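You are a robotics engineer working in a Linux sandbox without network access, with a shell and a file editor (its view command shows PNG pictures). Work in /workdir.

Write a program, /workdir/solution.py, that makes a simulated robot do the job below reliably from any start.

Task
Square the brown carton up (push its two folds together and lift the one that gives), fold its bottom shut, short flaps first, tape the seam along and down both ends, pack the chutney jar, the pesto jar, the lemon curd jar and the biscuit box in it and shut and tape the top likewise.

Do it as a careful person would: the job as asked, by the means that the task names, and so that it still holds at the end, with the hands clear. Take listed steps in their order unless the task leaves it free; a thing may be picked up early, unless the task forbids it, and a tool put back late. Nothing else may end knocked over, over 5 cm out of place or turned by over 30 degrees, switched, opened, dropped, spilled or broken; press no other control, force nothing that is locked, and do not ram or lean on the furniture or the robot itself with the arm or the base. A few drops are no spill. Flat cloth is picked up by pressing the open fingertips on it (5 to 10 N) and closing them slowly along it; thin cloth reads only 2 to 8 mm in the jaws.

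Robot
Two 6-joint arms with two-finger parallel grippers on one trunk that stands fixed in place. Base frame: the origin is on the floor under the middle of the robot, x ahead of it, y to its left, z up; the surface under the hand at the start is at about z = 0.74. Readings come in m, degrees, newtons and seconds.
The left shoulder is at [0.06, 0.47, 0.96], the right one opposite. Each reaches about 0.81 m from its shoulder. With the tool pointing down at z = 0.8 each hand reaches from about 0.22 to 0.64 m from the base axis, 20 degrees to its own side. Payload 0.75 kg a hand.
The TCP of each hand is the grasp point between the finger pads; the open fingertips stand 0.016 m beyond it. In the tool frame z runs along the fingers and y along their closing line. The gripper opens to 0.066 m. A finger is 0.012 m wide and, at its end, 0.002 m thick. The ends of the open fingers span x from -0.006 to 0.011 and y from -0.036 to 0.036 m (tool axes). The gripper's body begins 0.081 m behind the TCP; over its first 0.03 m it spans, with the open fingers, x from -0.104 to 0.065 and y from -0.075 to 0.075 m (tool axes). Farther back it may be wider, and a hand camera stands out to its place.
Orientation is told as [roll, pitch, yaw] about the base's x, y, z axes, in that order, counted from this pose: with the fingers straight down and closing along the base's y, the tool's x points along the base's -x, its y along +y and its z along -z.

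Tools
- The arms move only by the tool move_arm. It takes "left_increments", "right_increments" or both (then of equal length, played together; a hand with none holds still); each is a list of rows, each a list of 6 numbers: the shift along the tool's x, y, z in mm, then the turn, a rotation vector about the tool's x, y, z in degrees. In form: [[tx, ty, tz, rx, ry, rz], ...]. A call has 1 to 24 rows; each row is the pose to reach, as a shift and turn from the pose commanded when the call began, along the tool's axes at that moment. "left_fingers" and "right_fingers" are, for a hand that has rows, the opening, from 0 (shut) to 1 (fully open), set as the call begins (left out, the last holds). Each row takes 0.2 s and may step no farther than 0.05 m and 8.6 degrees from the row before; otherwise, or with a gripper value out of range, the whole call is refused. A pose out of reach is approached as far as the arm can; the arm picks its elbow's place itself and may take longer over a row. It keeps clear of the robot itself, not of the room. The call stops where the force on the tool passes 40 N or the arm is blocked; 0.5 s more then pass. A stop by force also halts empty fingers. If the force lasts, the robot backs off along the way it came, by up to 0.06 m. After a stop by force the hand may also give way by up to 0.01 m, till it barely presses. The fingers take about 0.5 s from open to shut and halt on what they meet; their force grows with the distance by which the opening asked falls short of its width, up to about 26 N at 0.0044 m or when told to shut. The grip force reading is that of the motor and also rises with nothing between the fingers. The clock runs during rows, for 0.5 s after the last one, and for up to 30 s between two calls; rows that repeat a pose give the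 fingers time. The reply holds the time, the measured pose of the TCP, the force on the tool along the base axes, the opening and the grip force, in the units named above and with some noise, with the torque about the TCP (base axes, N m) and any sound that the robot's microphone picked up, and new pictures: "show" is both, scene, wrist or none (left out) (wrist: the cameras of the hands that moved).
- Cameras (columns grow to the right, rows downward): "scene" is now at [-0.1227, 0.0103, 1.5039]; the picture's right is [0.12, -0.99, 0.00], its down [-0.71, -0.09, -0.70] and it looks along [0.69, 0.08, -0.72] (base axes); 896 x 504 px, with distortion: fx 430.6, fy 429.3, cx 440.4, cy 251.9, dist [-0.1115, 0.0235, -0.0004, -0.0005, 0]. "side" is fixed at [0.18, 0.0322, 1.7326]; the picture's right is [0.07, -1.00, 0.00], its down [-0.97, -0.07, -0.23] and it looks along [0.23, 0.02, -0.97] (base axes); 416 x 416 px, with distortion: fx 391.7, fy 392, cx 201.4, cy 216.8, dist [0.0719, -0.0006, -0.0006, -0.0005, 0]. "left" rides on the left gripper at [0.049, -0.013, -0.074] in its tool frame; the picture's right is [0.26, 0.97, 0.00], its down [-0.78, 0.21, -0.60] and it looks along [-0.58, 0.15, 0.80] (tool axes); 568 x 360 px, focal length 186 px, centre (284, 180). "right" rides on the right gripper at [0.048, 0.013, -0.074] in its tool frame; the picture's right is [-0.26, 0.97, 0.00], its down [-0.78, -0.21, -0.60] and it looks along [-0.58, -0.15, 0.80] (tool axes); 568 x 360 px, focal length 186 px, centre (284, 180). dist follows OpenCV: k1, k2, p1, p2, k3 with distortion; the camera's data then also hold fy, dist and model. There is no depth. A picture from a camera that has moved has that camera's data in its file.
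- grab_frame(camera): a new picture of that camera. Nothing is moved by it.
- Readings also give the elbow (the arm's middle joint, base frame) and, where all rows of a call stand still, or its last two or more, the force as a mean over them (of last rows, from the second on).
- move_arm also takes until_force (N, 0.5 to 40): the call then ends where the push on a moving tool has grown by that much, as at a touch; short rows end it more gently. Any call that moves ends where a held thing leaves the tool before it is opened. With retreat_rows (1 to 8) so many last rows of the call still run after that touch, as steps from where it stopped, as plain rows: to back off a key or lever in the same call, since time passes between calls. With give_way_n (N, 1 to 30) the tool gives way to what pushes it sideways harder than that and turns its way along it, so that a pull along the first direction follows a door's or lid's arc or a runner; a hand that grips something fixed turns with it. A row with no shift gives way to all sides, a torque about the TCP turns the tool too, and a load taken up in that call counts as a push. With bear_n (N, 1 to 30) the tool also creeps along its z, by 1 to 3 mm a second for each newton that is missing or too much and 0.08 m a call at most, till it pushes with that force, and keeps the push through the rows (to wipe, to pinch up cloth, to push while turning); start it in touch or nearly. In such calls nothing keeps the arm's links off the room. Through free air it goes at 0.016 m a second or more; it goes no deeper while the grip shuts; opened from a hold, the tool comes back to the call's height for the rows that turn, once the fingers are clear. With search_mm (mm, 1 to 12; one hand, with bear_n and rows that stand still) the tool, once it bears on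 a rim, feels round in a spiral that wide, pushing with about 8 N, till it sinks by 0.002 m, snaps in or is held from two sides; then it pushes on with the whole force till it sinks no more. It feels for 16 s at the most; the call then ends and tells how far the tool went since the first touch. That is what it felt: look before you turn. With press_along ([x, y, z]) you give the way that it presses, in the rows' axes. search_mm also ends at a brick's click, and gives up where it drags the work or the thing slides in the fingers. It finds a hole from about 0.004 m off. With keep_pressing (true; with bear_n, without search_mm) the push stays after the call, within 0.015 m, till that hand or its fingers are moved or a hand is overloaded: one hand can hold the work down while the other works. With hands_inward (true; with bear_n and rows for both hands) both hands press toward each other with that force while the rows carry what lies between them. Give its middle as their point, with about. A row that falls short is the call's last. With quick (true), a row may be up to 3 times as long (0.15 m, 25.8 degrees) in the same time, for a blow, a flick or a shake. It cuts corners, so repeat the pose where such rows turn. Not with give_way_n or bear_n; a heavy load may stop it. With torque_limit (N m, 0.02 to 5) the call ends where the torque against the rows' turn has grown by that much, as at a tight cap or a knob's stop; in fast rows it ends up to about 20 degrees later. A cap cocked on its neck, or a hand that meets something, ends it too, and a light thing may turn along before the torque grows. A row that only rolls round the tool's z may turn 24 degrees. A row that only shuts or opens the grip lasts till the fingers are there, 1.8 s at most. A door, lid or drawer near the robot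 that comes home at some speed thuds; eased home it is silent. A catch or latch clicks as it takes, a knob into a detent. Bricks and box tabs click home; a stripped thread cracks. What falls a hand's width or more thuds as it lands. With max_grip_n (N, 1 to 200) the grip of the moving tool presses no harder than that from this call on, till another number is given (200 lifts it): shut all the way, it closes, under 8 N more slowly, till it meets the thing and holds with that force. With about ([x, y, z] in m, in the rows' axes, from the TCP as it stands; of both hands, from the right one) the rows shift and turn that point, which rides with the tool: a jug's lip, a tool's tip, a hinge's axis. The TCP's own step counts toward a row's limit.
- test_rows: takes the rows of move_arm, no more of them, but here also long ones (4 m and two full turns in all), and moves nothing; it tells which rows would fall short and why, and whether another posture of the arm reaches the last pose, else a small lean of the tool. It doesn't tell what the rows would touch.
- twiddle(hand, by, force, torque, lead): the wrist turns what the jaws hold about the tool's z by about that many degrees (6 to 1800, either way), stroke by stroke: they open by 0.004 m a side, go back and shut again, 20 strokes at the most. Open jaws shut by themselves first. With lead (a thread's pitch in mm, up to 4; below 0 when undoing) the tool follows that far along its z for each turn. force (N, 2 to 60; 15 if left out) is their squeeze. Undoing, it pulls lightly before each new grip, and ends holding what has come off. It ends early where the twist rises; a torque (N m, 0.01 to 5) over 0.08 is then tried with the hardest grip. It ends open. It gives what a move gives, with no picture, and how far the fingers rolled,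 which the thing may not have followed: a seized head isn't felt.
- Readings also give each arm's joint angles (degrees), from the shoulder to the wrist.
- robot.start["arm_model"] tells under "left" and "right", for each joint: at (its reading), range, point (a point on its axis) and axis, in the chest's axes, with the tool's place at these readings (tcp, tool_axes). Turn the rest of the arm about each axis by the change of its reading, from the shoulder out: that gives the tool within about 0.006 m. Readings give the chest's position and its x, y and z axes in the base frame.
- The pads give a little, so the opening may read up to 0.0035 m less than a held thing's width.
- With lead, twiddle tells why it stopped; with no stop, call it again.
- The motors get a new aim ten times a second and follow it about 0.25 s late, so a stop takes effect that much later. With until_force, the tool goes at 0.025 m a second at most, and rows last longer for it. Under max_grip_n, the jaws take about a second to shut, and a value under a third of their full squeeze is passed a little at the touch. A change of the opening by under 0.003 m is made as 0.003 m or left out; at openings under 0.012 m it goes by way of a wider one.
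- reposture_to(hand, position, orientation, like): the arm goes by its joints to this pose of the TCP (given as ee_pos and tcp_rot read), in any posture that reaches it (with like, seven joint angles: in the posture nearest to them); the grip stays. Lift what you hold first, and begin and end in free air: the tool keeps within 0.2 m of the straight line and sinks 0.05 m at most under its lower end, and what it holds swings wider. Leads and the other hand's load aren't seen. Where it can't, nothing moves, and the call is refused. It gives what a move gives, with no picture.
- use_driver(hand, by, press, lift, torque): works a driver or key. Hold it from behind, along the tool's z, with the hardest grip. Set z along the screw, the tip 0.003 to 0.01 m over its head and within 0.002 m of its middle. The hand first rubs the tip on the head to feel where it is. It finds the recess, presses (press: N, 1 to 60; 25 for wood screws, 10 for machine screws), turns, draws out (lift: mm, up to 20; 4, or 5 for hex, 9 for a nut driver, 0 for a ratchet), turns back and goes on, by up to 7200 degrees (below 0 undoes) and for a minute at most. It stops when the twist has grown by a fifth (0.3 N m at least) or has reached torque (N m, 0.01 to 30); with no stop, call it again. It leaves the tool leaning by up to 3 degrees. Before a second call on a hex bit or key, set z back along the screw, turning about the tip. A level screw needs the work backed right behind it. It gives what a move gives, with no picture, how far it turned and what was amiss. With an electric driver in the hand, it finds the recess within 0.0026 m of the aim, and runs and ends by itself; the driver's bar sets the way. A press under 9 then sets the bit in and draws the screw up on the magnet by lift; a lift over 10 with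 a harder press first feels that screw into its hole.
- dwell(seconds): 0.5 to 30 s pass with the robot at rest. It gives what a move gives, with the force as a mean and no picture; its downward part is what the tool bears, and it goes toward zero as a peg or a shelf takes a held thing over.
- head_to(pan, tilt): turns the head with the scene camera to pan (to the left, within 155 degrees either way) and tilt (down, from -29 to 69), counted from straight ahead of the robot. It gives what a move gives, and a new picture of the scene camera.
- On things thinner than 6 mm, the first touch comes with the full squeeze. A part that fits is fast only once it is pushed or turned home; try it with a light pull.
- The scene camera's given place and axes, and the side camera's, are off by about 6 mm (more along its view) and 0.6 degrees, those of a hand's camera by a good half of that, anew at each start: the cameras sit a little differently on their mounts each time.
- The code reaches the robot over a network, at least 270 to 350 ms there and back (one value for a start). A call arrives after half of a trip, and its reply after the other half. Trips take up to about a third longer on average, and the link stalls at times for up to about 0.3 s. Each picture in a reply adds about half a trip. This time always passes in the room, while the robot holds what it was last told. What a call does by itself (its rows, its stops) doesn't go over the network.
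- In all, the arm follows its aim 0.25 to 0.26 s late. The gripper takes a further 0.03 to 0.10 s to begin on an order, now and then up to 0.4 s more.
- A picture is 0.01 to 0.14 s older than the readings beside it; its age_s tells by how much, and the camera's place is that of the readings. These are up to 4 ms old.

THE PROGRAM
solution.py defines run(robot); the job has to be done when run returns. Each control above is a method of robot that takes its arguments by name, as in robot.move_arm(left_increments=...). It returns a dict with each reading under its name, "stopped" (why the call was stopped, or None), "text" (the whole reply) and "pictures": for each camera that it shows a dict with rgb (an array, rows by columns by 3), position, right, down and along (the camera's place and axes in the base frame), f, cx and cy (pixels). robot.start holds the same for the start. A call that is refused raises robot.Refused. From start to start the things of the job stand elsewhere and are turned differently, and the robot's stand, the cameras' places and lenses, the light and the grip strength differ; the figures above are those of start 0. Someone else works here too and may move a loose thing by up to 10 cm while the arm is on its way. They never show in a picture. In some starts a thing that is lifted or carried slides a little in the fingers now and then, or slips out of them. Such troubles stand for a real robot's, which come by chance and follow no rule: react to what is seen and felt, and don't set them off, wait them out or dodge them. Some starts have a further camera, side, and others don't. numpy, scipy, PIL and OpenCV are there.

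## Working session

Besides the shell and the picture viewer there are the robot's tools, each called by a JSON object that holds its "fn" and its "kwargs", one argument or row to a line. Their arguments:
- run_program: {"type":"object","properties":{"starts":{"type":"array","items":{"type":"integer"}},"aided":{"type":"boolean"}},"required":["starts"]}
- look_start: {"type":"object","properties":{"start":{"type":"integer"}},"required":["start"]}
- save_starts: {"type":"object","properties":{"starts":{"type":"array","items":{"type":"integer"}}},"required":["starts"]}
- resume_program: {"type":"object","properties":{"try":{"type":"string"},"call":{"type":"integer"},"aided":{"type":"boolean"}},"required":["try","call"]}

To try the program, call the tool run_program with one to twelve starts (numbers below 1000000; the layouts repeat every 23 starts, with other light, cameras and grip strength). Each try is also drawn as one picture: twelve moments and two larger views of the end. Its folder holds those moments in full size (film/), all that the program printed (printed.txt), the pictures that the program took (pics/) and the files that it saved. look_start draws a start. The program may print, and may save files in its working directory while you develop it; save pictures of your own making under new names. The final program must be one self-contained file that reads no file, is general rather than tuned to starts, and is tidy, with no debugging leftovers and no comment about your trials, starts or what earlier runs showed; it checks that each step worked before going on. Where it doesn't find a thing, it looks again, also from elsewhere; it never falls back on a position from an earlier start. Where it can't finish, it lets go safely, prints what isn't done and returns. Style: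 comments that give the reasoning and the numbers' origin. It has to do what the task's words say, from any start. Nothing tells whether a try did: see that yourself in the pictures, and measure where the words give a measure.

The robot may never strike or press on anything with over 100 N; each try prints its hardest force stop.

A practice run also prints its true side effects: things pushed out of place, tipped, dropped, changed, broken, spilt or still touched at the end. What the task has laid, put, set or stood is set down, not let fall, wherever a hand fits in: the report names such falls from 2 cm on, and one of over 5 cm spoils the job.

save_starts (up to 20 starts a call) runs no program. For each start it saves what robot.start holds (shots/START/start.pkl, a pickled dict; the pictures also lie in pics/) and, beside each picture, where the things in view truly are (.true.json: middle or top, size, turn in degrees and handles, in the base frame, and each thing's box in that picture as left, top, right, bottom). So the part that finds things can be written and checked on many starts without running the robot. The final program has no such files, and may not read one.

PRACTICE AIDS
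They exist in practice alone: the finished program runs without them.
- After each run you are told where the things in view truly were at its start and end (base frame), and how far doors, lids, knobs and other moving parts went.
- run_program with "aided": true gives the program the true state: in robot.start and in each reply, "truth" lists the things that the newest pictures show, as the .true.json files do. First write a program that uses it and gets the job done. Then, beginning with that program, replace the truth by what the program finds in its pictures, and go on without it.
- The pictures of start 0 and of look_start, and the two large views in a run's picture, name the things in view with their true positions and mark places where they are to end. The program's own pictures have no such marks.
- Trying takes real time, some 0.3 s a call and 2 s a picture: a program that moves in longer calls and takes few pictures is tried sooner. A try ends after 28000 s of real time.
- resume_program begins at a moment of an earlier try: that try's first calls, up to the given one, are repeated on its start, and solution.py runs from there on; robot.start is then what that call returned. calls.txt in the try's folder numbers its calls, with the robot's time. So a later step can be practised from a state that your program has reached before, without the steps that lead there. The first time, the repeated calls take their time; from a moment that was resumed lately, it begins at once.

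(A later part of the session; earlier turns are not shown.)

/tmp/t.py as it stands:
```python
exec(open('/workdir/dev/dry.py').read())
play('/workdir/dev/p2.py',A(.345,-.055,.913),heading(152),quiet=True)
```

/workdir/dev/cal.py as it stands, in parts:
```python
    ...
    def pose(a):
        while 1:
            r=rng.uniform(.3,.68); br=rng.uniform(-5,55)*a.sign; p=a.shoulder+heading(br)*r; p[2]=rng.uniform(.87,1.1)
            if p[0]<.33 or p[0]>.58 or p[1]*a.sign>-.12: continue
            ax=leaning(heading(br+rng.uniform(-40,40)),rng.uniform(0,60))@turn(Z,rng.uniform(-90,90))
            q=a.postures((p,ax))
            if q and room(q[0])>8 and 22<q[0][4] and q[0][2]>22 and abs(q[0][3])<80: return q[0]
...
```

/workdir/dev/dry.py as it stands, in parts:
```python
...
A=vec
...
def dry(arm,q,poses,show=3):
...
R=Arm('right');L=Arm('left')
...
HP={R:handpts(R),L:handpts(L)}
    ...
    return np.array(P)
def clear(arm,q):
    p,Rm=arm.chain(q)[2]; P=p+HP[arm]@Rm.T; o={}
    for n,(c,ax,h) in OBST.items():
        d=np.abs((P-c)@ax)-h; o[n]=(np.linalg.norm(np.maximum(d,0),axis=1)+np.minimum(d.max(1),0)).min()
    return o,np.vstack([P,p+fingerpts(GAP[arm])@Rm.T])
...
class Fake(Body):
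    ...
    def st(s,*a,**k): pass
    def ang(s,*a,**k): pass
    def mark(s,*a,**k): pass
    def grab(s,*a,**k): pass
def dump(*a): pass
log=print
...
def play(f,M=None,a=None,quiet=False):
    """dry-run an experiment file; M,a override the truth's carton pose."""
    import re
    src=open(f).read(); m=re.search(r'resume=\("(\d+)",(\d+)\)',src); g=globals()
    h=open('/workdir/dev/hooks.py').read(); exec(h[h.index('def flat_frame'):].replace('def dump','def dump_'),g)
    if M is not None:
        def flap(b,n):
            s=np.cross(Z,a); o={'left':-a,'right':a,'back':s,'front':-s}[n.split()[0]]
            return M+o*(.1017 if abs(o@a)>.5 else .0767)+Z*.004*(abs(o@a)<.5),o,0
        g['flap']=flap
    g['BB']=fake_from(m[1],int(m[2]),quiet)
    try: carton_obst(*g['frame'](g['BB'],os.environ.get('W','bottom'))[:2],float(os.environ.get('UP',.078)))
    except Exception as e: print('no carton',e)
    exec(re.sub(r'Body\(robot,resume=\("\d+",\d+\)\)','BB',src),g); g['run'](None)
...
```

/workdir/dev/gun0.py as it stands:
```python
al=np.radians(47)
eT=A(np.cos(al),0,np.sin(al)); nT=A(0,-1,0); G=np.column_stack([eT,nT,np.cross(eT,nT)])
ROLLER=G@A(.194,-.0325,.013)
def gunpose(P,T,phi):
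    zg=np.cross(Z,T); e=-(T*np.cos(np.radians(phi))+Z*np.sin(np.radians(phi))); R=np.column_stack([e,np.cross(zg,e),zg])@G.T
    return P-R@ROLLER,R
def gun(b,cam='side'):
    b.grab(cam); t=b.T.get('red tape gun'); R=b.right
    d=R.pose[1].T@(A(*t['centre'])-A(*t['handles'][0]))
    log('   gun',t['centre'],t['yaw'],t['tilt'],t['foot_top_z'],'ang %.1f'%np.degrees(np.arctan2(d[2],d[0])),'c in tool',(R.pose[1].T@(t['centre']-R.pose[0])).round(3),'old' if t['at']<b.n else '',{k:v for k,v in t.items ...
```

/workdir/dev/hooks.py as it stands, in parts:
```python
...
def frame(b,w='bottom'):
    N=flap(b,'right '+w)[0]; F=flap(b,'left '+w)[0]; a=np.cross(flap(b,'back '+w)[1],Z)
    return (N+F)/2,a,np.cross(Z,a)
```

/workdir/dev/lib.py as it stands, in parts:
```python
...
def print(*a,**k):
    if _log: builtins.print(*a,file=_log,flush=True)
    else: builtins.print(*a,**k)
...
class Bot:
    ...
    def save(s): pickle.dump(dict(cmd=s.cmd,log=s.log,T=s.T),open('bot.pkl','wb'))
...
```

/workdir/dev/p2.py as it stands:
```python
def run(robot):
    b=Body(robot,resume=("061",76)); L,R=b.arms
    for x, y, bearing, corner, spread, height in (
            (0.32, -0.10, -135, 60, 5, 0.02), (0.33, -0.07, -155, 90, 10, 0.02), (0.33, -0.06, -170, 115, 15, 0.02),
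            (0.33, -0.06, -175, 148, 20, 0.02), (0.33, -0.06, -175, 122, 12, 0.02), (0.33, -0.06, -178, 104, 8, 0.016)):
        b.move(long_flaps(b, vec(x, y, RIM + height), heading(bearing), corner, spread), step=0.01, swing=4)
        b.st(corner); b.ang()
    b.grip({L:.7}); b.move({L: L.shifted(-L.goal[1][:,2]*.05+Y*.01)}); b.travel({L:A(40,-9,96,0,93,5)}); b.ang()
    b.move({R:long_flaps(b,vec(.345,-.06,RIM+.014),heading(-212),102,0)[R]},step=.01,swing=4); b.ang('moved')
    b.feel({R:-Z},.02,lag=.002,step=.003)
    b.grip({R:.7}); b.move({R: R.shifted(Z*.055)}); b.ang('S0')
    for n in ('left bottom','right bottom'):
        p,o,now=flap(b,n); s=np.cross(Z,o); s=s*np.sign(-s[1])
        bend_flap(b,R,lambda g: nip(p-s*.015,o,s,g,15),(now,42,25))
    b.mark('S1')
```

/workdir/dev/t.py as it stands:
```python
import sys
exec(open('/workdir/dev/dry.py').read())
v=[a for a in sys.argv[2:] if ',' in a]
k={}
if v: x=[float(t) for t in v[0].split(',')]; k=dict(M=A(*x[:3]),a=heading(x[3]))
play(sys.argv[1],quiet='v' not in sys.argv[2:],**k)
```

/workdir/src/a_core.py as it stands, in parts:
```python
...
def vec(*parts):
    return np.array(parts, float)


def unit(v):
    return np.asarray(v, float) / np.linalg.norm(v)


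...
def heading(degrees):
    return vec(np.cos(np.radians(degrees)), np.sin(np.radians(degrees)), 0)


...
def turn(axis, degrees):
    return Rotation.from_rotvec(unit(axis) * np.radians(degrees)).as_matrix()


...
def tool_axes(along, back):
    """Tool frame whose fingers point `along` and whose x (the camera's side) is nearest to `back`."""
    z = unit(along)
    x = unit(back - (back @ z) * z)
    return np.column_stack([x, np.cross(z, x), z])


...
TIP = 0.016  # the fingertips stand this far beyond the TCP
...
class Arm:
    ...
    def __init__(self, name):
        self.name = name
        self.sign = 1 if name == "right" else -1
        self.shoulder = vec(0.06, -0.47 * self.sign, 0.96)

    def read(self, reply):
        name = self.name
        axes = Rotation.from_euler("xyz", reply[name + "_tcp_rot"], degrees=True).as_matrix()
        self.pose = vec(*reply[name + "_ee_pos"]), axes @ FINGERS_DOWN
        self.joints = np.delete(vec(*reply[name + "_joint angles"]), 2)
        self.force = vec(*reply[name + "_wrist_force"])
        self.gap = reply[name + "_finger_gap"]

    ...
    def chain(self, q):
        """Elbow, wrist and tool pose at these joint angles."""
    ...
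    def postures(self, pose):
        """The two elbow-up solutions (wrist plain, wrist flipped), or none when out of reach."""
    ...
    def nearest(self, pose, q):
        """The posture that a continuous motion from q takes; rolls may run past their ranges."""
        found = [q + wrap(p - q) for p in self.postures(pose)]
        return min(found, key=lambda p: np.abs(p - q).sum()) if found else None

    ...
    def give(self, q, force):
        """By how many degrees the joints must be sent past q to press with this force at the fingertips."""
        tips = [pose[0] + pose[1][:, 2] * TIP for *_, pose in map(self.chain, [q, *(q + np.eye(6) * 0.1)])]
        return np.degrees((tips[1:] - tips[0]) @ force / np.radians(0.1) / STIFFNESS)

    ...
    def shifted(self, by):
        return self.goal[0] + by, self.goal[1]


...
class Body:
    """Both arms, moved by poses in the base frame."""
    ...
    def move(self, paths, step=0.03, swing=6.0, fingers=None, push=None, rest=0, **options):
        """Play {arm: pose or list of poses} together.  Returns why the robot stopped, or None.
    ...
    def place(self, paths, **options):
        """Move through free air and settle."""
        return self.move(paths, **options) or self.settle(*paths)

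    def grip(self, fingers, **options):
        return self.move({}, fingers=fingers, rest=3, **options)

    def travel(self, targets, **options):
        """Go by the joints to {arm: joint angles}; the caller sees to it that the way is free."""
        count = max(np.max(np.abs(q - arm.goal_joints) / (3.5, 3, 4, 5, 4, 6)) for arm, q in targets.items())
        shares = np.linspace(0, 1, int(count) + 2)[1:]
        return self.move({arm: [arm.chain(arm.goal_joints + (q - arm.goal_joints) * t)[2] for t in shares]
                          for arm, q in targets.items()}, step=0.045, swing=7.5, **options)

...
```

```bash
cd /workdir && python3 - <<'E'
import re
s=open('src/a_core.py').read()
s=s.replace("""        self.shoulder = vec(0.06, -0.47 * self.sign, 0.96)
""","""        self.shoulder = vec(0.06, -0.47 * self.sign, 0.96)
        self.nose = Z * TIP  # the point that pushes, in the tool's frame
""")
s=s.replace("""to press with this force at the fingertips.\"\"\"
        tips = [pose[0] + pose[1][:, 2] * TIP for""","""to press with this force.\"\"\"
        tips = [pose[0] + pose[1] @ self.nose for""")
open('src/a_core.py','w').write(s)
s=open('dev/dry.py').read()
s=s.replace("""    p,Rm=arm.chain(q)[2]; P=p+HP[arm]@Rm.T; o={}
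""","""    p,Rm=arm.chain(q)[2]; P=p+HP[arm]@Rm.T; o={}
    if arm.nose[0]>.05: P=np.vstack([P,p+gunpts()@Rm.T])
""")
s=s.replace("def clear(arm,q):","""def gunpts():
    P=[(e,n,z) for e in np.linspace(-.153,-.033,12) for n in(-.03,-.006) for z in(-.012,.012)]
    P+=[(.04+.051*np.cos(t),.0115+.051*np.sin(t),z) for t in np.linspace(0,6.28,24) for z in(-.025,0,.025)]
    if os.environ.get('ROLLER'): P+=[(.141+.012*np.cos(t),-.0505+.012*np.sin(t),z) for t in np.linspace(0,6.28,8) for z in(-.025,0,.025)]
    return (np.array(P)-(.141,-.0505,0))@G.T+ROLLER
def clear(arm,q):""")
s=s.replace("exec(h[h.index('def flat_frame'):].replace('def dump','def dump_'),g)","exec(h[h.index('def flat_frame'):].replace('def dump','def dump_'),g); exec(open('/workdir/dev/gun0.py').read(),g); g['gun']=g['gunat']=lambda *a,**k:0*Z")
open('dev/dry.py','w').write(s)
E
cat >> dev/gun0.py <<'E'
def gunat(b,cam='scene',tag=''):
    """true roller place (from the truth's centre and handle) against the reading's."""
    b.grab(cam); t=b.T.get('red tape gun'); R=b.right; p,Rm=R.pose
    c=A(*t['centre']); h=A(*t['handles'][0]); Gm=Rm@G
    # the handle point lies at (-93,-18,0) from the centre
    d0=Gm@unit(A(.093,.018,0)); d=unit(c-h); ax=np.cross(d0,d); Gt=turn(ax,np.degrees(np.arcsin(np.linalg.norm(ax))))@Gm
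    r=c+Gt@A(.141,-.0505,0); r0=p+Rm@ROLLER
    log('   gun',tag,'#%d'%b.n,'roller',r.round(3),'minus read',((r-r0)*1000).round(0),'lag',((R.goal[0]+R.goal[1]@ROLLER-r0)*1000).round(0),'F',R.force.round(0),'yaw',t['yaw'],t['tilt'],'old' if t['at']<b.n else '',{k:v for k,v in t.items() if k not in('name','centre','yaw','tilt','foot_top_z','handles','at','size','box')},[n for n in b.T if 'tape' in n and 'gun' not in n])
    b.mark(); return r-r0
E
cat > dev/q6.py <<'E'
def run(robot):
    b=Body(robot,resume=("075",219)); L,R=b.arms
    M,a,s=frame(b); c=A(.528,-.489,.769); e=heading(-14); n=np.cross(Z,e)
    g=c-e*.048-n*.018
    def hand(t): return tool_axes(e*np.sin(np.radians(t))-Z*np.cos(np.radians(t)),e)
    b.move({R:R.shifted(Z*.05+s*.05)},fingers={R:1})
    b.travel({R:R.postures((g+Z*.12-e*.03,hand(38)))[0]})
    b.place({R:(g+Z*.05-e*.02,hand(38))}); b.grab('right')
    b.place({R:(g,hand(38))},step=.012); b.grip({R:0}); b.st('grip')
    b.move({R:[(g+Z*.03,hand(47)),(g+Z*.15,hand(47))]},step=.012); R.nose=ROLLER; gunat(b)
    top=M+Z*.006; Fw=top-a*.1035
    P=Fw-a*.04-Z*.045
    b.travel({R:R.nearest(gunpose(P-a*.05+Z*.1+s*.05,a,110),R.goal_joints)})
    b.place({R:gunpose(P,a,110)}); gunat(b,tag='before')
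E
UP=.006 python3 dev/t.py dev/q6.py v; cat mk.sh
```

```text
r    40   -14   107    22    63    68 [ 0.3   -0.173  1.067] room 63 q5 56 step 4 rad 0.29 low 1.016 hh 0.071 
r     3    -0   136   -53    13  -114 [ 0.458 -0.49   0.876] room 42 q5 13 step 6 rad 0.27 low 0.876 hh 0.103 <<<<
r     2    14   136  -126    12   -41 [ 0.467 -0.492  0.806] room 41 q5 10 step 28 rad 0.27 low 0.806 hh 0.351 <<<<
r     1    26   132  -148    17   -19 [ 0.487 -0.497  0.756] room 27 q5 13 step 6 rad 0.28 low 0.756 hh 0.355 <<<<
r     2    -1   134   -85    12   -84 [ 0.488 -0.498  0.908] room 21 q5 12 step 13 rad 0.28 low 0.767 hh 0.352 <<<<
r    11    30    43    43    88   -35 [ 0.566 -0.227  1.134] room 38 q5 15 step 5 rad 0.29 low 0.909 hh 0.270 <<<<
r    19    26    67    44    66   -44 [ 0.549 -0.159  1.034] room 42 q5 66 step 7 rad 0.48 low 1.022 hh 0.227 
#!/bin/bash
cd /workdir; cat src/*.py dev/hooks.py "$@" > solution.py; python3 -m py_compile solution.py
```

```bash
cd /workdir && cat > dev/q6.py <<'E'
def run(robot):
    b=Body(robot,resume=("075",219)); L,R=b.arms
    M,a,s=frame(b); c=A(.528,-.489,.769); e=heading(-14); n=np.cross(Z,e)
    g=c-e*.048-n*.018
    def hand(t): return tool_axes(e*np.sin(np.radians(t))-Z*np.cos(np.radians(t)),e)
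    b.move({R:R.shifted(Z*.05+s*.05)},fingers={R:1})
    b.travel({R:R.postures((g+Z*.12,hand(8)))[0]})
    b.place({R:(g+Z*.05,hand(8))}); b.grab('right')
    b.place({R:(g-Z*.003,hand(8))},step=.012); b.grip({R:0}); b.st('grip')
    b.move({R:[(g+Z*.06+e*.01,hand(8)),(g+Z*.12+e*.04,hand(8)),(g+Z*.22+e*.04,hand(8))]},step=.012); R.nose=ROLLER; gunat(b)
    top=M+Z*.006; Fw=top-a*.1035
    P=Fw-a*.04-Z*.045
    b.travel({R:R.nearest(gunpose(P-a*.05+Z*.1+s*.05,a,110),R.goal_joints)})
    b.place({R:gunpose(P,a,110)}); d=gunat(b,tag='before')
    b.extra['d']=d; Fw=Fw-d
    b.place({R:gunpose(Fw-a*.025-Z*.045,a,110)}); gunat(b,tag='near')
    b.move({R:gunpose(Fw-a*.012-Z*.045,a,110)},step=.005,push={R:a*5},rest=3); gunat(b,tag='pressed'); b.ang(cam=None)
    b.move({R:gunpose(Fw-a*.012-Z*.0,a,110)},step=.005); gunat(b,tag='edge'); b.ang(cam=None)
    b.move({R:gunpose(Fw-a*.0085+Z*.0085,a,105)},step=.005,push={R:a*3.5-Z*3.5})
    b.move({R:gunpose(Fw+Z*.012,a,100)},step=.005,push={R:-Z*6}); gunat(b,tag='top'); b.ang(cam=None)
    b.move({R:gunpose(Fw+Z*.012+a*.04,a,100)},step=.005); gunat(b,tag='40'); b.ang(cam=None); b.grab('side','right')
    b.move({R:gunpose(Fw+Z*.012+a*.08,a,100)},step=.005); gunat(b,tag='80'); b.ang(cam=None); b.grab('side','right','left')
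E
UP=.006 python3 dev/t.py dev/q6.py v
```

```text
r    40   -14   107    22    63    68 [ 0.3   -0.173  1.067] room 63 q5 56 step 4 rad 0.29 low 1.016 hh 0.071 
r    -3    14   106    -2    52  -168 [ 0.479 -0.495  0.873] room 7 q5 52 step 6 rad 0.29 low 0.873 hh 0.098 <<<<
r    -3    22   110    -2    40  -167 [ 0.479 -0.495  0.803] room 8 q5 40 step 4 rad 0.39 low 0.803 hh 0.396 <<<<
r    -3    29   111    -3    32  -166 [ 0.479 -0.495  0.75 ] room 8 q5 32 step 2 rad 0.39 low 0.750 hh 0.398 
r    -4    15    85    -1    73  -169 [ 0.518 -0.505  0.973] room 6 q5 34 step 2 rad 0.39 low 0.761 hh 0.401 <<<<
r    11    30    43    43    88   -35 [ 0.566 -0.227  1.134] room 11 q5 74 step 6 rad 0.43 low 0.976 hh 0.270 
r    19    26    67    44    66   -44 [ 0.549 -0.159  1.034] room 42 q5 66 step 7 rad 0.48 low 1.022 hh 0.227 
r    21    23    74    44    63   -43 [ 0.524 -0.144  1.034] room 46 q5 63 step 1 rad 0.47 low 1.022 hh 0.201 
r    21    22    65    41    69   -37 [ 0.524 -0.144  1.079] room 48 q5 64 step 1 rad 0.47 low 1.027 hh 0.201 
r    25    18    68    36    66   -35 [ 0.509 -0.135  1.095] room 49 q5 66 step 1 rad 0.45 low 1.071 hh 0.187 
r    29    14    71    31    62   -33 [ 0.489 -0.123  1.105] room 52 q5 62 step 1 rad 0.43 low 1.088 hh 0.169 
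r    33    10    77    29    59   -29 [ 0.455 -0.103  1.105] room 56 q5 59 step 1 rad 0.41 low 1.099 hh 0.130 
r    39     7    81    26    55   -25 [ 0.42  -0.082  1.105] room 60 q5 55 step 1 rad 0.40 low 1.099 hh 0.091 
```

```bash
cd /workdir && ./mk.sh dev/q6.py
```

```text
(no output)
```

{"fn": "resume_program", "kwargs": {
  "try": "075_start0",
  "call": 219,
  "aided": true
}}

```text
start 0: the program crashed; ended at 311 s after 10 calls; force stops 0; side effects: carton back bottom is still touched; carton front bottom is still touched; tape gun is still touched; picture: runs/076_start0/film.png
truly, at the start (base frame, m): brown carton middle [0.358, 0.006, 0.742], turned -72.0 degrees; chutney jar middle [0.684, 0.192, 0.778], turned 73.0 degrees; brown carton inside top [0.316, -0.008, 0.818], turned -72.0 degrees; pesto jar middle [0.605, 0.204, 0.778], turned 82.0 degrees; lemon curd jar middle [0.526, 0.217, 0.778], turned 91.0 degrees; biscuit box middle [0.447, 0.229, 0.774], turned 81.0 degrees; brown carton back bottom flap middle [0.319, -0.164, 0.751], turned to 0.0 degrees (shut 90.0, open 0.0); brown carton back wall middle [0.404, -0.137, 0.751], turned to 178.0 degrees (shut 90.0, open 0.0); brown carton front bottom flap middle [0.274, -0.021, 0.742], turned to 0.0 degrees (shut 90.0, open 0.0); brown carton left bottom flap middle [0.27, 0.004, 0.748], turned to 0.0 degrees (shut 90.0, open 0.0); brown carton left wall middle [0.351, 0.03, 0.748], turned to 2.0 degrees (shut 90.0, open 0.0); brown carton back top flap middle [0.488, -0.11, 0.751], turned to 0.0 degrees (shut 90.0, open 0.0); brown carton front top flap middle [0.443, 0.033, 0.742], turned to 0.0 degrees (shut 90.0, open 0.0); brown carton left top flap middle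 [0.432, 0.055, 0.748], turned to 0.0 degrees (shut 90.0, open 0.0); pantry tray middle [0.558, 0.212, 0.746], turned 81.0 degrees
truly, at the end (base frame, m): brown carton middle [0.375, 0.005, 0.866], turned 149.0 degrees; chutney jar middle [0.684, 0.192, 0.778], turned 73.0 degrees; brown carton inside top [0.335, -0.061, 0.911], turned 149.0 degrees; pesto jar middle [0.605, 0.204, 0.778], turned 82.0 degrees; lemon curd jar middle [0.526, 0.217, 0.778], turned 91.0 degrees; biscuit box middle [0.447, 0.229, 0.774], turned 81.0 degrees; brown carton right bottom flap middle [0.277, -0.028, 0.913], turned to 90.0 degrees (shut 90.0, open 0.0); brown carton right wall middle [0.245, -0.007, 0.866], turned to 87.5 degrees (shut 90.0, open 0.0); brown carton back bottom flap middle [0.31, -0.091, 0.917], turned to 90.3 degrees (shut 90.0, open 0.0); red tape gun middle [0.564, -0.498, 0.953], turned -14.0 degrees; brown carton front bottom flap middle [0.355, -0.028, 0.918], turned to 88.2 degrees (shut 90.0, open 0.0); brown carton back wall middle [0.291, -0.124, 0.866], turned to 92.5 degrees (shut 90.0, open 0.0); brown carton left bottom flap middle [0.388, -0.091, 0.913], turned to 90.0 degrees (shut 90.0, open 0.0); brown carton right top flap middle [0.246, -0.007, 0.781], turned to 0.9 degrees (shut 90.0, open 0.0); brown carton left wall middle [0.42, -0.112, 0.866], turned to 87.5 degrees (shut 90.0, open 0.0); brown carton back top flap middle [0.292, -0.122, 0.778], turned to 3.5 degrees (shut 90.0, open 0.0)
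truly, parts that move: brown carton back bottom flap turns from 90 (shut) to 0 (open) degrees: 0 at the start, -1.3 to 90.3 on the way, 90.3 at the end; brown carton back wall turns from 90 (shut) to 0 (open) degrees: 178 at the start, 92.5 to 178 on the way, 92.5 at the end; brown carton front bottom flap turns from 90 (shut) to 0 (open) degrees: 0 at the start, 0 to 90.3 on the way, 88.2 at the end; brown carton left bottom flap turns from 90 (shut) to 0 (open) degrees: 0 at the start, 0 to 90 on the way, 90 at the end; brown carton left wall turns from 90 (shut) to 0 (open) degrees: 2 at the start, 2 to 87.5 on the way, 87.5 at the end; brown carton back top flap turns from 90 (shut) to 0 (open) degrees: 0 at the start, 0 to 3.5 on the way, 3.5 at the end; brown carton front top flap turns from 90 (shut) to 0 (open) degrees: 0 at the start, 0 to 0 on the way, 0 at the end; brown carton left top flap turns from 90 (shut) to 0 (open) degrees: 0 at the start, -1.1 to 0 on the way, -1.1 at the end
Traceback (most recent call last):
  File "solution.py", line 585, in run
    b.move({R:[(g+Z*.06+e*.01,hand(8)),(g+Z*.12+e*.04,hand(8)),(g+Z*.22+e*.04,hand(8))]},step=.012); R.nose=ROLLER; gunat(b)
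                                                                                                            ^^^^^^
NameError: name 'ROLLER' is not defined
```

```bash
cd /workdir && ./L | tail -40; python3 dev/mont.py last scene 1.0 4 280,60,700,450 -8:
```

```text
/workdir/runs/076_start0/ 04:52
grip #228 l tip[ 0.276 -0.032  0.926] lag[ 6.  7. -8.] F[-3.  4. 17.] g0.0659 r tip[ 0.479 -0.497  0.75 ] lag[0. 1. 1.] F[ 1. -0.  6.] g0.0223
/workdir/runs/076_start0 1 (420, 390)
```

View /workdir/v/m.png

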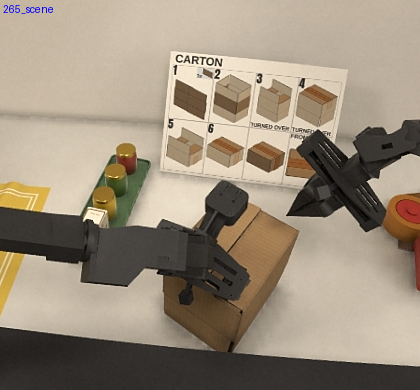

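```bash
cd /workdir && sed -i 's#dev/hooks.py "$@"#dev/hooks.py dev/gun0.py "$@"#' mk.sh && ./mk.sh dev/q6.py
```

```text
(no output)
```

{"fn": "resume_program", "kwargs": {
  "try": "075_start0",
  "call": 219,
  "aided": true
}}

```text
start 0: the program ran to its end; ended at 342 s after 34 calls; force stops 0; side effects: carton back bottom is still touched; carton front bottom is still touched; tape gun is still touched; picture: runs/077_start0/film.png
truly, at the start (base frame, m): brown carton middle [0.358, 0.006, 0.742], turned -72.0 degrees; chutney jar middle [0.684, 0.192, 0.778], turned 73.0 degrees; brown carton inside top [0.316, -0.008, 0.818], turned -72.0 degrees; pesto jar middle [0.605, 0.204, 0.778], turned 82.0 degrees; lemon curd jar middle [0.526, 0.217, 0.778], turned 91.0 degrees; biscuit box middle [0.447, 0.229, 0.774], turned 81.0 degrees; brown carton back bottom flap middle [0.319, -0.164, 0.751], turned to 0.0 degrees (shut 90.0, open 0.0); brown carton back wall middle [0.404, -0.137, 0.751], turned to 178.0 degrees (shut 90.0, open 0.0); brown carton front bottom flap middle [0.274, -0.021, 0.742], turned to 0.0 degrees (shut 90.0, open 0.0); brown carton left bottom flap middle [0.27, 0.004, 0.748], turned to 0.0 degrees (shut 90.0, open 0.0); brown carton left wall middle [0.351, 0.03, 0.748], turned to 2.0 degrees (shut 90.0, open 0.0); brown carton back top flap middle [0.488, -0.11, 0.751], turned to 0.0 degrees (shut 90.0, open 0.0); brown carton front top flap middle [0.443, 0.033, 0.742], turned to 0.0 degrees (shut 90.0, open 0.0); brown carton left top flap middle [0.432, 0.055, 0.748], turned to 0.0 degrees (shut 90.0, open 0.0); pantry tray middle [0.558, 0.212, 0.746], turned 81.0 degrees
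truly, at the end (base frame, m): brown carton middle [0.375, 0.005, 0.866], turned 149.0 degrees; chutney jar middle [0.684, 0.192, 0.778], turned 73.0 degrees; brown carton inside top [0.335, -0.061, 0.911], turned 149.0 degrees; pesto jar middle [0.605, 0.204, 0.778], turned 82.0 degrees; lemon curd jar middle [0.526, 0.217, 0.778], turned 91.0 degrees; biscuit box middle [0.447, 0.229, 0.774], turned 81.0 degrees; brown carton right bottom flap middle [0.277, -0.028, 0.913], turned to 90.0 degrees (shut 90.0, open 0.0); brown carton right wall middle [0.245, -0.007, 0.866], turned to 87.6 degrees (shut 90.0, open 0.0); brown carton back bottom flap middle [0.31, -0.091, 0.917], turned to 90.3 degrees (shut 90.0, open 0.0); red tape gun middle [0.446, -0.143, 1.057], turned -40.0 degrees; brown carton front bottom flap middle [0.355, -0.028, 0.918], turned to 88.5 degrees (shut 90.0, open 0.0); brown carton back wall middle [0.29, -0.124, 0.866], turned to 92.4 degrees (shut 90.0, open 0.0); brown carton left bottom flap middle [0.388, -0.091, 0.913], turned to 90.0 degrees (shut 90.0, open 0.0); brown carton right top flap middle [0.246, -0.007, 0.781], turned to 0.8 degrees (shut 90.0, open 0.0); brown carton left wall middle [0.42, -0.112, 0.866], turned to 87.6 degrees (shut 90.0, open 0.0); brown carton back top flap middle [0.292, -0.122, 0.778], turned to 3.6 degrees (shut 90.0, open 0.0)
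truly, parts that move: brown carton back bottom flap turns from 90 (shut) to 0 (open) degrees: 0 at the start, 0 to 90.3 on the way, 90.3 at the end; brown carton back wall turns from 90 (shut) to 0 (open) degrees: 178 at the start, 92.4 to 178 on the way, 92.4 at the end; brown carton front bottom flap turns from 90 (shut) to 0 (open) degrees: 0 at the start, 0 to 88.5 on the way, 88.5 at the end; brown carton left bottom flap turns from 90 (shut) to 0 (open) degrees: 0 at the start, 0 to 90 on the way, 90 at the end; brown carton left wall turns from 90 (shut) to 0 (open) degrees: 2 at the start, 2 to 87.6 on the way, 87.6 at the end; brown carton back top flap turns from 90 (shut) to 0 (open) degrees: 0 at the start, 0 to 3.6 on the way, 3.6 at the end; brown carton front top flap turns from 90 (shut) to 0 (open) degrees: 0 at the start, 0 to 1 on the way, 0.7 at the end; brown carton left top flap turns from 90 (shut) to 0 (open) degrees: 0 at the start, 0 to 0 on the way, 0 at the end
```

```bash
cd /workdir && ./L | tail -40; python3 dev/mont.py last scene 1.0 4 280,20,700,450 -8:
```

```text
/workdir/runs/077_start0/ 04:54
grip #228 l tip[ 0.276 -0.032  0.926] lag[ 6.  7. -8.] F[-3.  4. 16.] g0.0659 r tip[ 0.478 -0.496  0.749] lag[1. 0. 1.] F[-3. -1.  2.] g0.0225
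   gun  #230 roller [ 0.656 -0.572  0.861] minus read [-4.  2. -7.] lag [ 2.  0. 10.] F [ 1. -0. -7.] yaw -13.0 41  {} []
   gun before #234 roller [ 0.471 -0.122  0.863] minus read [13. 10. -9.] lag [-1.  1.  2.] F [ 4.  1. -7.] yaw 140.0 93  {} []
   gun near #237 roller [ 0.442 -0.126  0.871] minus read [12. 11. -9.] lag [0. 2. 3.] F [12.  5. -3.] yaw 140.0 93  {} []
   gun pressed #239 roller [ 0.431 -0.118  0.872] minus read [ 14.  10. -11.] lag [2. 0. 0.] F [13.  0. -3.] yaw 139.0 93  {} []
 #239 baB=90 baT=4 frB=88 leB=90 lw=88 riB=90 | c [0.375, 0.005, 0.866] 149.0 90 
   gun edge #241 roller [ 0.43  -0.119  0.912] minus read [ 15.  10. -11.] lag [3. 1. 4.] F [ 6. -1. -8.] yaw 140.0 93  {} []
 #241 baB=90 baT=4 frB=88 leB=90 lw=88 riB=90 | c [0.375, 0.005, 0.866] 149.0 90 
   gun top #244 roller [ 0.428 -0.123  0.917] minus read [17. 11. -7.] lag [-2. 12. 16.] F [12.  5. -0.] yaw 135.0 91  {} []
 #244 baB=90 baT=4 frB=88 leB=90 lw=88 riB=90 | c [0.375, 0.005, 0.866] 149.0 90 
  [245] heard: rip
   gun 40 #246 roller [ 0.425 -0.128  0.912] minus read [27.  4. -8.] lag [-24.  30.  20.] F [14.  3. -0.] yaw 10.0 92  {} []
 #246 baB=90 baT=4 frB=88 leB=90 lw=88 riB=90 | c [0.375, 0.005, 0.866] 149.0 90 
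   gun 80 #250 roller [ 0.423 -0.129  0.91 ] minus read [44. -7. -8.] lag [-40.  41.  22.] F [16.  2. -2.] yaw -40.0 86  {} []
 #250 baB=90 baT=4 frB=88 leB=90 lw=88 riB=90 | c [0.375, 0.005, 0.866] 149.0 90 
/workdir/runs/077_start0 8 (1680, 860)
```

View /workdir/v/m.png

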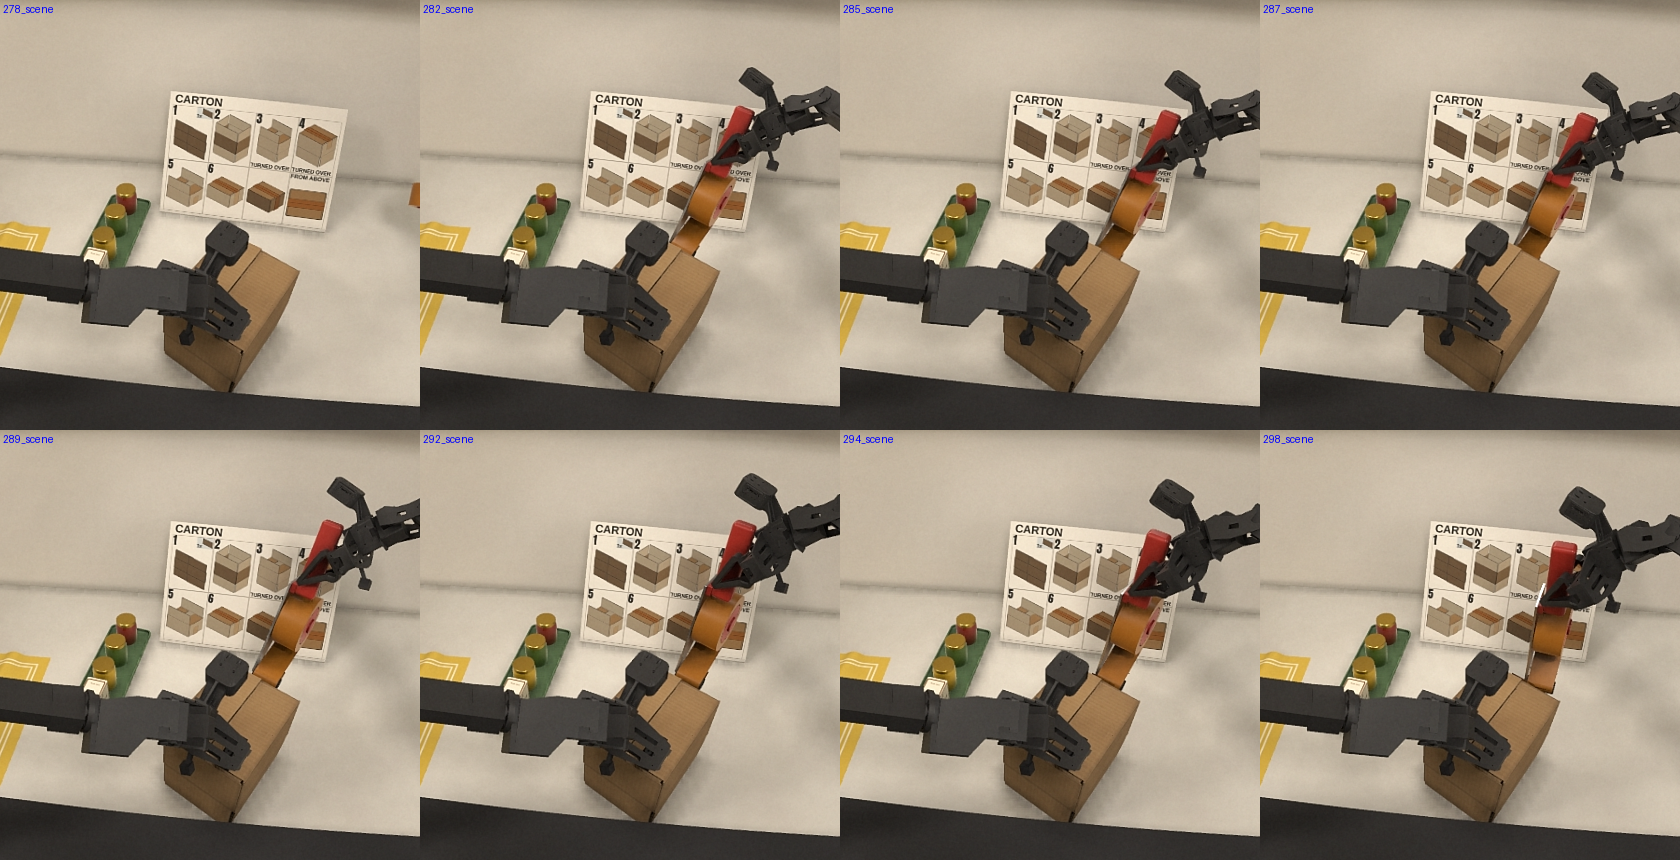

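```bash
cd /workdir && python3 - <<'E'
from PIL import Image
import glob
d=sorted(glob.glob('runs/077*'))[0]
fs=sorted(glob.glob(d+'/pics/*.png'))[-7:]
print(fs)
m=Image.new('RGB',(1700,1000)); 
s=[f for f in fs if 'side' in f]; r=[f for f in fs if 'right' in f or 'left' in f]
for k,f in enumerate(s): m.paste(Image.open(f).crop((130,100,380,310)).resize((750,630),Image.LANCZOS),(760*k,0))
for k,f in enumerate(r): m.paste(Image.open(f),(568*k,636))
m.save('v/m.png')
E
```

```text
['runs/077_start0/pics/294_scene.png', 'runs/077_start0/pics/295_side.png', 'runs/077_start0/pics/296_right.png', 'runs/077_start0/pics/298_scene.png', 'runs/077_start0/pics/299_side.png', 'runs/077_start0/pics/300_right.png', 'runs/077_start0/pics/301_left.png']
```

View /workdir/v/m.png

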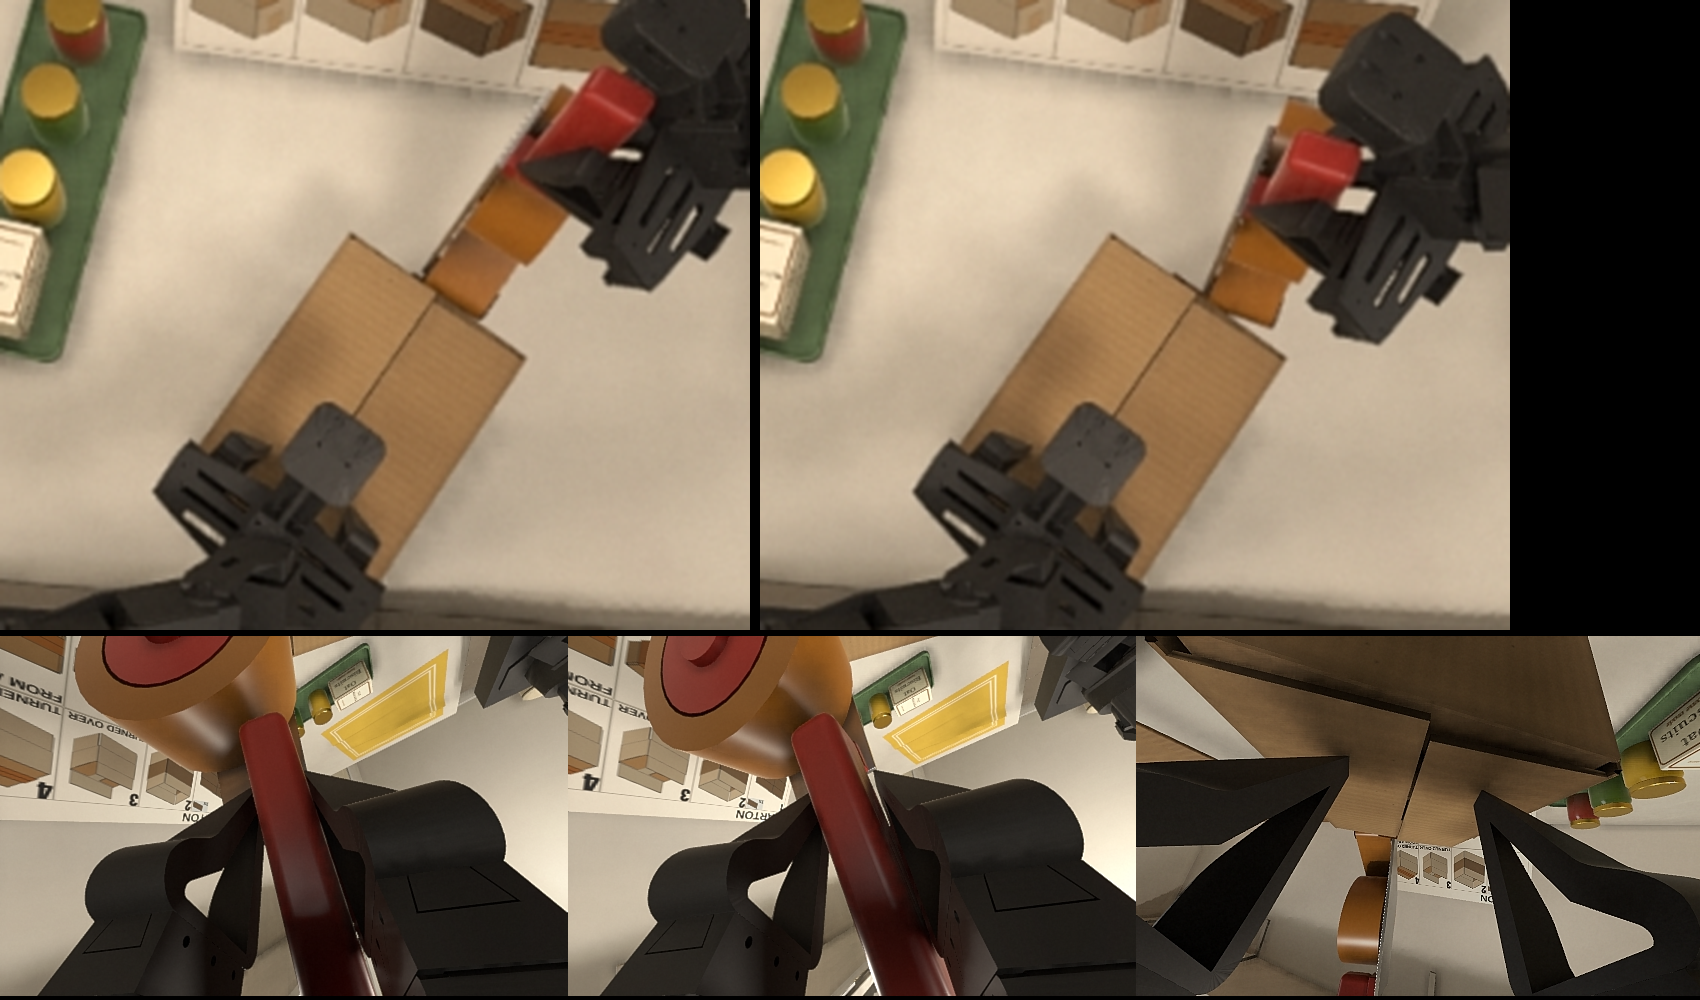

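```bash
cd /workdir && cat > dev/q7.py <<'E'
def run(robot):
    b=Body(robot,resume=("077",241)); L,R=b.arms
    M,a,s=frame(b); top=M+Z*.006; Fw=top-a*.1035-b.extra['d']
    for h in (.02,.04,.06):
        b.move({R:gunpose(Fw-a*.012+Z*h,a,110)},step=.005,push={R:a*0}); gunat(b,tag=h)
    b.grab('left','side')
    for x in (.01,.03):
        b.move({R:gunpose(Fw+a*x+Z*.05,a,100)},step=.005); gunat(b,tag=x)
    b.move({R:gunpose(Fw+a*.03+Z*.012,a,100)},step=.005,push={R:-Z*3}); gunat(b,tag='down')
    b.move({R:gunpose(Fw+a*.07+Z*.012,a,100)},step=.005); gunat(b,tag='70');b.grab('left','side')
E
./mk.sh dev/q7.py
```

```text
(no output)
```

{"fn": "resume_program", "kwargs": {
  "try": "077_start0",
  "call": 241,
  "aided": true
}}

```text
start 0: the program ran to its end; ended at 349 s after 18 calls; force stops 0; side effects: carton back bottom is still touched; carton front bottom is still touched; tape gun is still touched; picture: runs/078_start0/film.png
truly, at the start (base frame, m): brown carton middle [0.358, 0.006, 0.742], turned -72.0 degrees; chutney jar middle [0.684, 0.192, 0.778], turned 73.0 degrees; brown carton inside top [0.316, -0.008, 0.818], turned -72.0 degrees; pesto jar middle [0.605, 0.204, 0.778], turned 82.0 degrees; lemon curd jar middle [0.526, 0.217, 0.778], turned 91.0 degrees; biscuit box middle [0.447, 0.229, 0.774], turned 81.0 degrees; brown carton back bottom flap middle [0.319, -0.164, 0.751], turned to 0.0 degrees (shut 90.0, open 0.0); brown carton back wall middle [0.404, -0.137, 0.751], turned to 178.0 degrees (shut 90.0, open 0.0); brown carton front bottom flap middle [0.274, -0.021, 0.742], turned to 0.0 degrees (shut 90.0, open 0.0); brown carton left bottom flap middle [0.27, 0.004, 0.748], turned to 0.0 degrees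 (shut 90.0, open 0.0); brown carton left wall middle [0.351, 0.03, 0.748], turned to 2.0 degrees (shut 90.0, open 0.0); brown carton back top flap middle [0.488, -0.11, 0.751], turned to 0.0 degrees (shut 90.0, open 0.0); brown carton front top flap middle [0.443, 0.033, 0.742], turned to 0.0 degrees (shut 90.0, open 0.0); brown carton left top flap middle [0.432, 0.055, 0.748], turned to 0.0 degrees (shut 90.0, open 0.0); pantry tray middle [0.558, 0.212, 0.746], turned 81.0 degrees
truly, at the end (base frame, m): brown carton middle [0.375, 0.005, 0.866], turned 149.0 degrees; chutney jar middle [0.684, 0.192, 0.778], turned 73.0 degrees; brown carton inside top [0.335, -0.061, 0.911], turned 149.0 degrees; pesto jar middle [0.605, 0.204, 0.778], turned 82.0 degrees; lemon curd jar middle [0.526, 0.217, 0.778], turned 91.0 degrees; biscuit box middle [0.447, 0.229, 0.774], turned 81.0 degrees; brown carton right bottom flap middle [0.277, -0.028, 0.913], turned to 90.0 degrees (shut 90.0, open 0.0); brown carton right wall middle [0.245, -0.007, 0.866], turned to 87.6 degrees (shut 90.0, open 0.0); brown carton back bottom flap middle [0.31, -0.091, 0.917], turned to 90.3 degrees (shut 90.0, open 0.0); red tape gun middle [0.415, -0.119, 1.066], turned 127.0 degrees; brown carton front bottom flap middle [0.355, -0.028, 0.918], turned to 89.1 degrees (shut 90.0, open 0.0); brown carton back wall middle [0.291, -0.124, 0.866], turned to 92.4 degrees (shut 90.0, open 0.0); brown carton left bottom flap middle [0.388, -0.091, 0.913], turned to 90.0 degrees (shut 90.0, open 0.0); brown carton right top flap middle [0.246, -0.007, 0.781], turned to 0.8 degrees (shut 90.0, open 0.0); brown carton left wall middle [0.42, -0.112, 0.866], turned to 87.6 degrees (shut 90.0,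 open 0.0); brown carton back top flap middle [0.292, -0.122, 0.778], turned to 3.6 degrees (shut 90.0, open 0.0)
truly, parts that move: brown carton back bottom flap turns from 90 (shut) to 0 (open) degrees: 0 at the start, 0 to 90.3 on the way, 90.3 at the end; brown carton back wall turns from 90 (shut) to 0 (open) degrees: 178 at the start, 92.4 to 178 on the way, 92.4 at the end; brown carton front bottom flap turns from 90 (shut) to 0 (open) degrees: 0 at the start, 0 to 89.2 on the way, 89.1 at the end; brown carton left bottom flap turns from 90 (shut) to 0 (open) degrees: 0 at the start, 0 to 90 on the way, 90 at the end; brown carton left wall turns from 90 (shut) to 0 (open) degrees: 2 at the start, 2 to 87.6 on the way, 87.6 at the end; brown carton back top flap turns from 90 (shut) to 0 (open) degrees: 0 at the start, 0 to 3.6 on the way, 3.6 at the end; brown carton front top flap turns from 90 (shut) to 0 (open) degrees: 0 at the start, 0 to 1 on the way, 0.7 at the end; brown carton left top flap turns from 90 (shut) to 0 (open) degrees: 0 at the start, 0 to 0 on the way, 0 at the end
```

```bash
cd /workdir && ./L | tail -40; python3 dev/mont.py last scene 1.5 4 420,120,700,370 -7:
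```

```text
/workdir/runs/078_start0/ 04:57
   gun 0.02 #243 roller [ 0.432 -0.121  0.936] minus read [15.  9. -9.] lag [1. 1. 3.] F [-4. -1. -8.] yaw 139.0 93  {} []
   gun 0.04 #245 roller [ 0.433 -0.119  0.954] minus read [ 14.  12. -10.] lag [-0.  2.  4.] F [-10.  -3.  -9.] yaw 139.0 93  {} []
   gun 0.06 #247 roller [ 0.434 -0.12   0.974] minus read [ 15.  10. -10.] lag [-1.  2.  4.] F [-11.  -3. -11.] yaw 139.0 93  {} []
   gun 0.01 #251 roller [ 0.413 -0.109  0.966] minus read [16. 11. -6.] lag [2. 2. 6.] F [11.  5.  1.] yaw 128.0 93  {} []
   gun 0.03 #253 roller [ 0.396 -0.099  0.966] minus read [15. 11. -5.] lag [2. 2. 6.] F [11.  6.  1.] yaw 127.0 93  {} []
  [254] heard: rip
   gun down #255 roller [ 0.395 -0.1    0.932] minus read [14. 10. -6.] lag [2. 2. 2.] F [8. 5. 3.] yaw 127.0 93  {} []
  [256] heard: rip, rip
   gun 70 #257 roller [ 0.361 -0.078  0.933] minus read [13. 12. -4.] lag [0. 4. 3.] F [8. 6. 4.] yaw 127.0 93  {} []
/workdir/runs/078_start0 7 (1680, 750)
```

View /workdir/v/m.png

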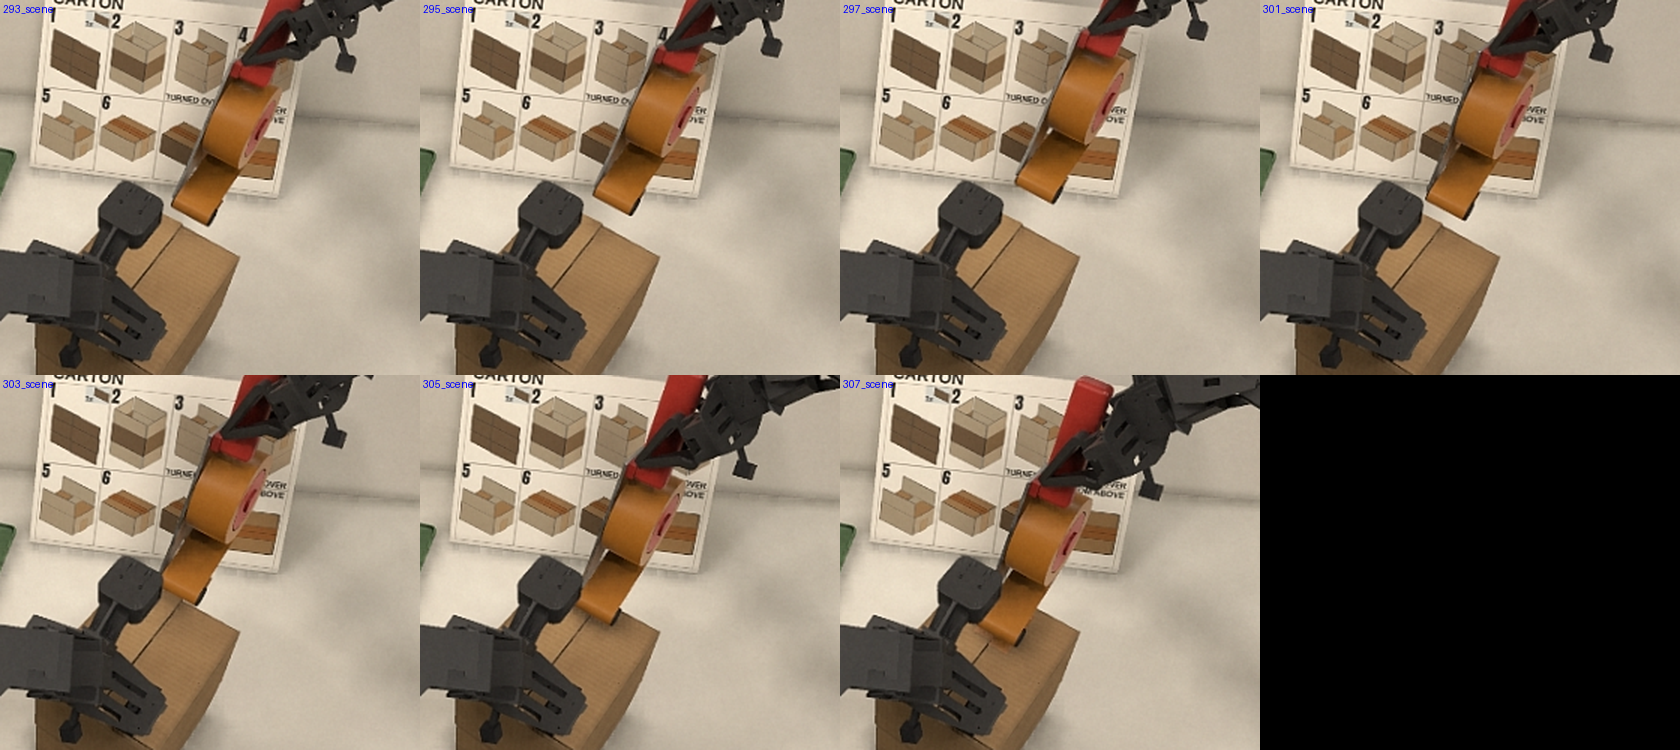

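```bash
cd /workdir && cat > dev/q7.py <<'E'
def run(robot):
    b=Body(robot,resume=("078",257)); L,R=b.arms
    M,a,s=frame(b); top=M+Z*.006; Fw=top-a*.1035-b.extra['d']
    b.move({R:gunpose(Fw+a*.09+Z*.012,a,100)},step=.005); gunat(b,tag='90')
    for h in (.02,.04,.08):
        b.move({R:gunpose(Fw+a*.09+Z*(.012+h),a,100)},step=.005,push={R:a*0}); gunat(b,tag=h); b.grab('left')
    b.move({R:gunpose(Fw+Z*.1+s*.1,a,100)},step=.01); gunat(b,tag='away'); b.grab('left','side'); dump(b,'')
E
./mk.sh dev/q7.py
```

```text
(no output)
```

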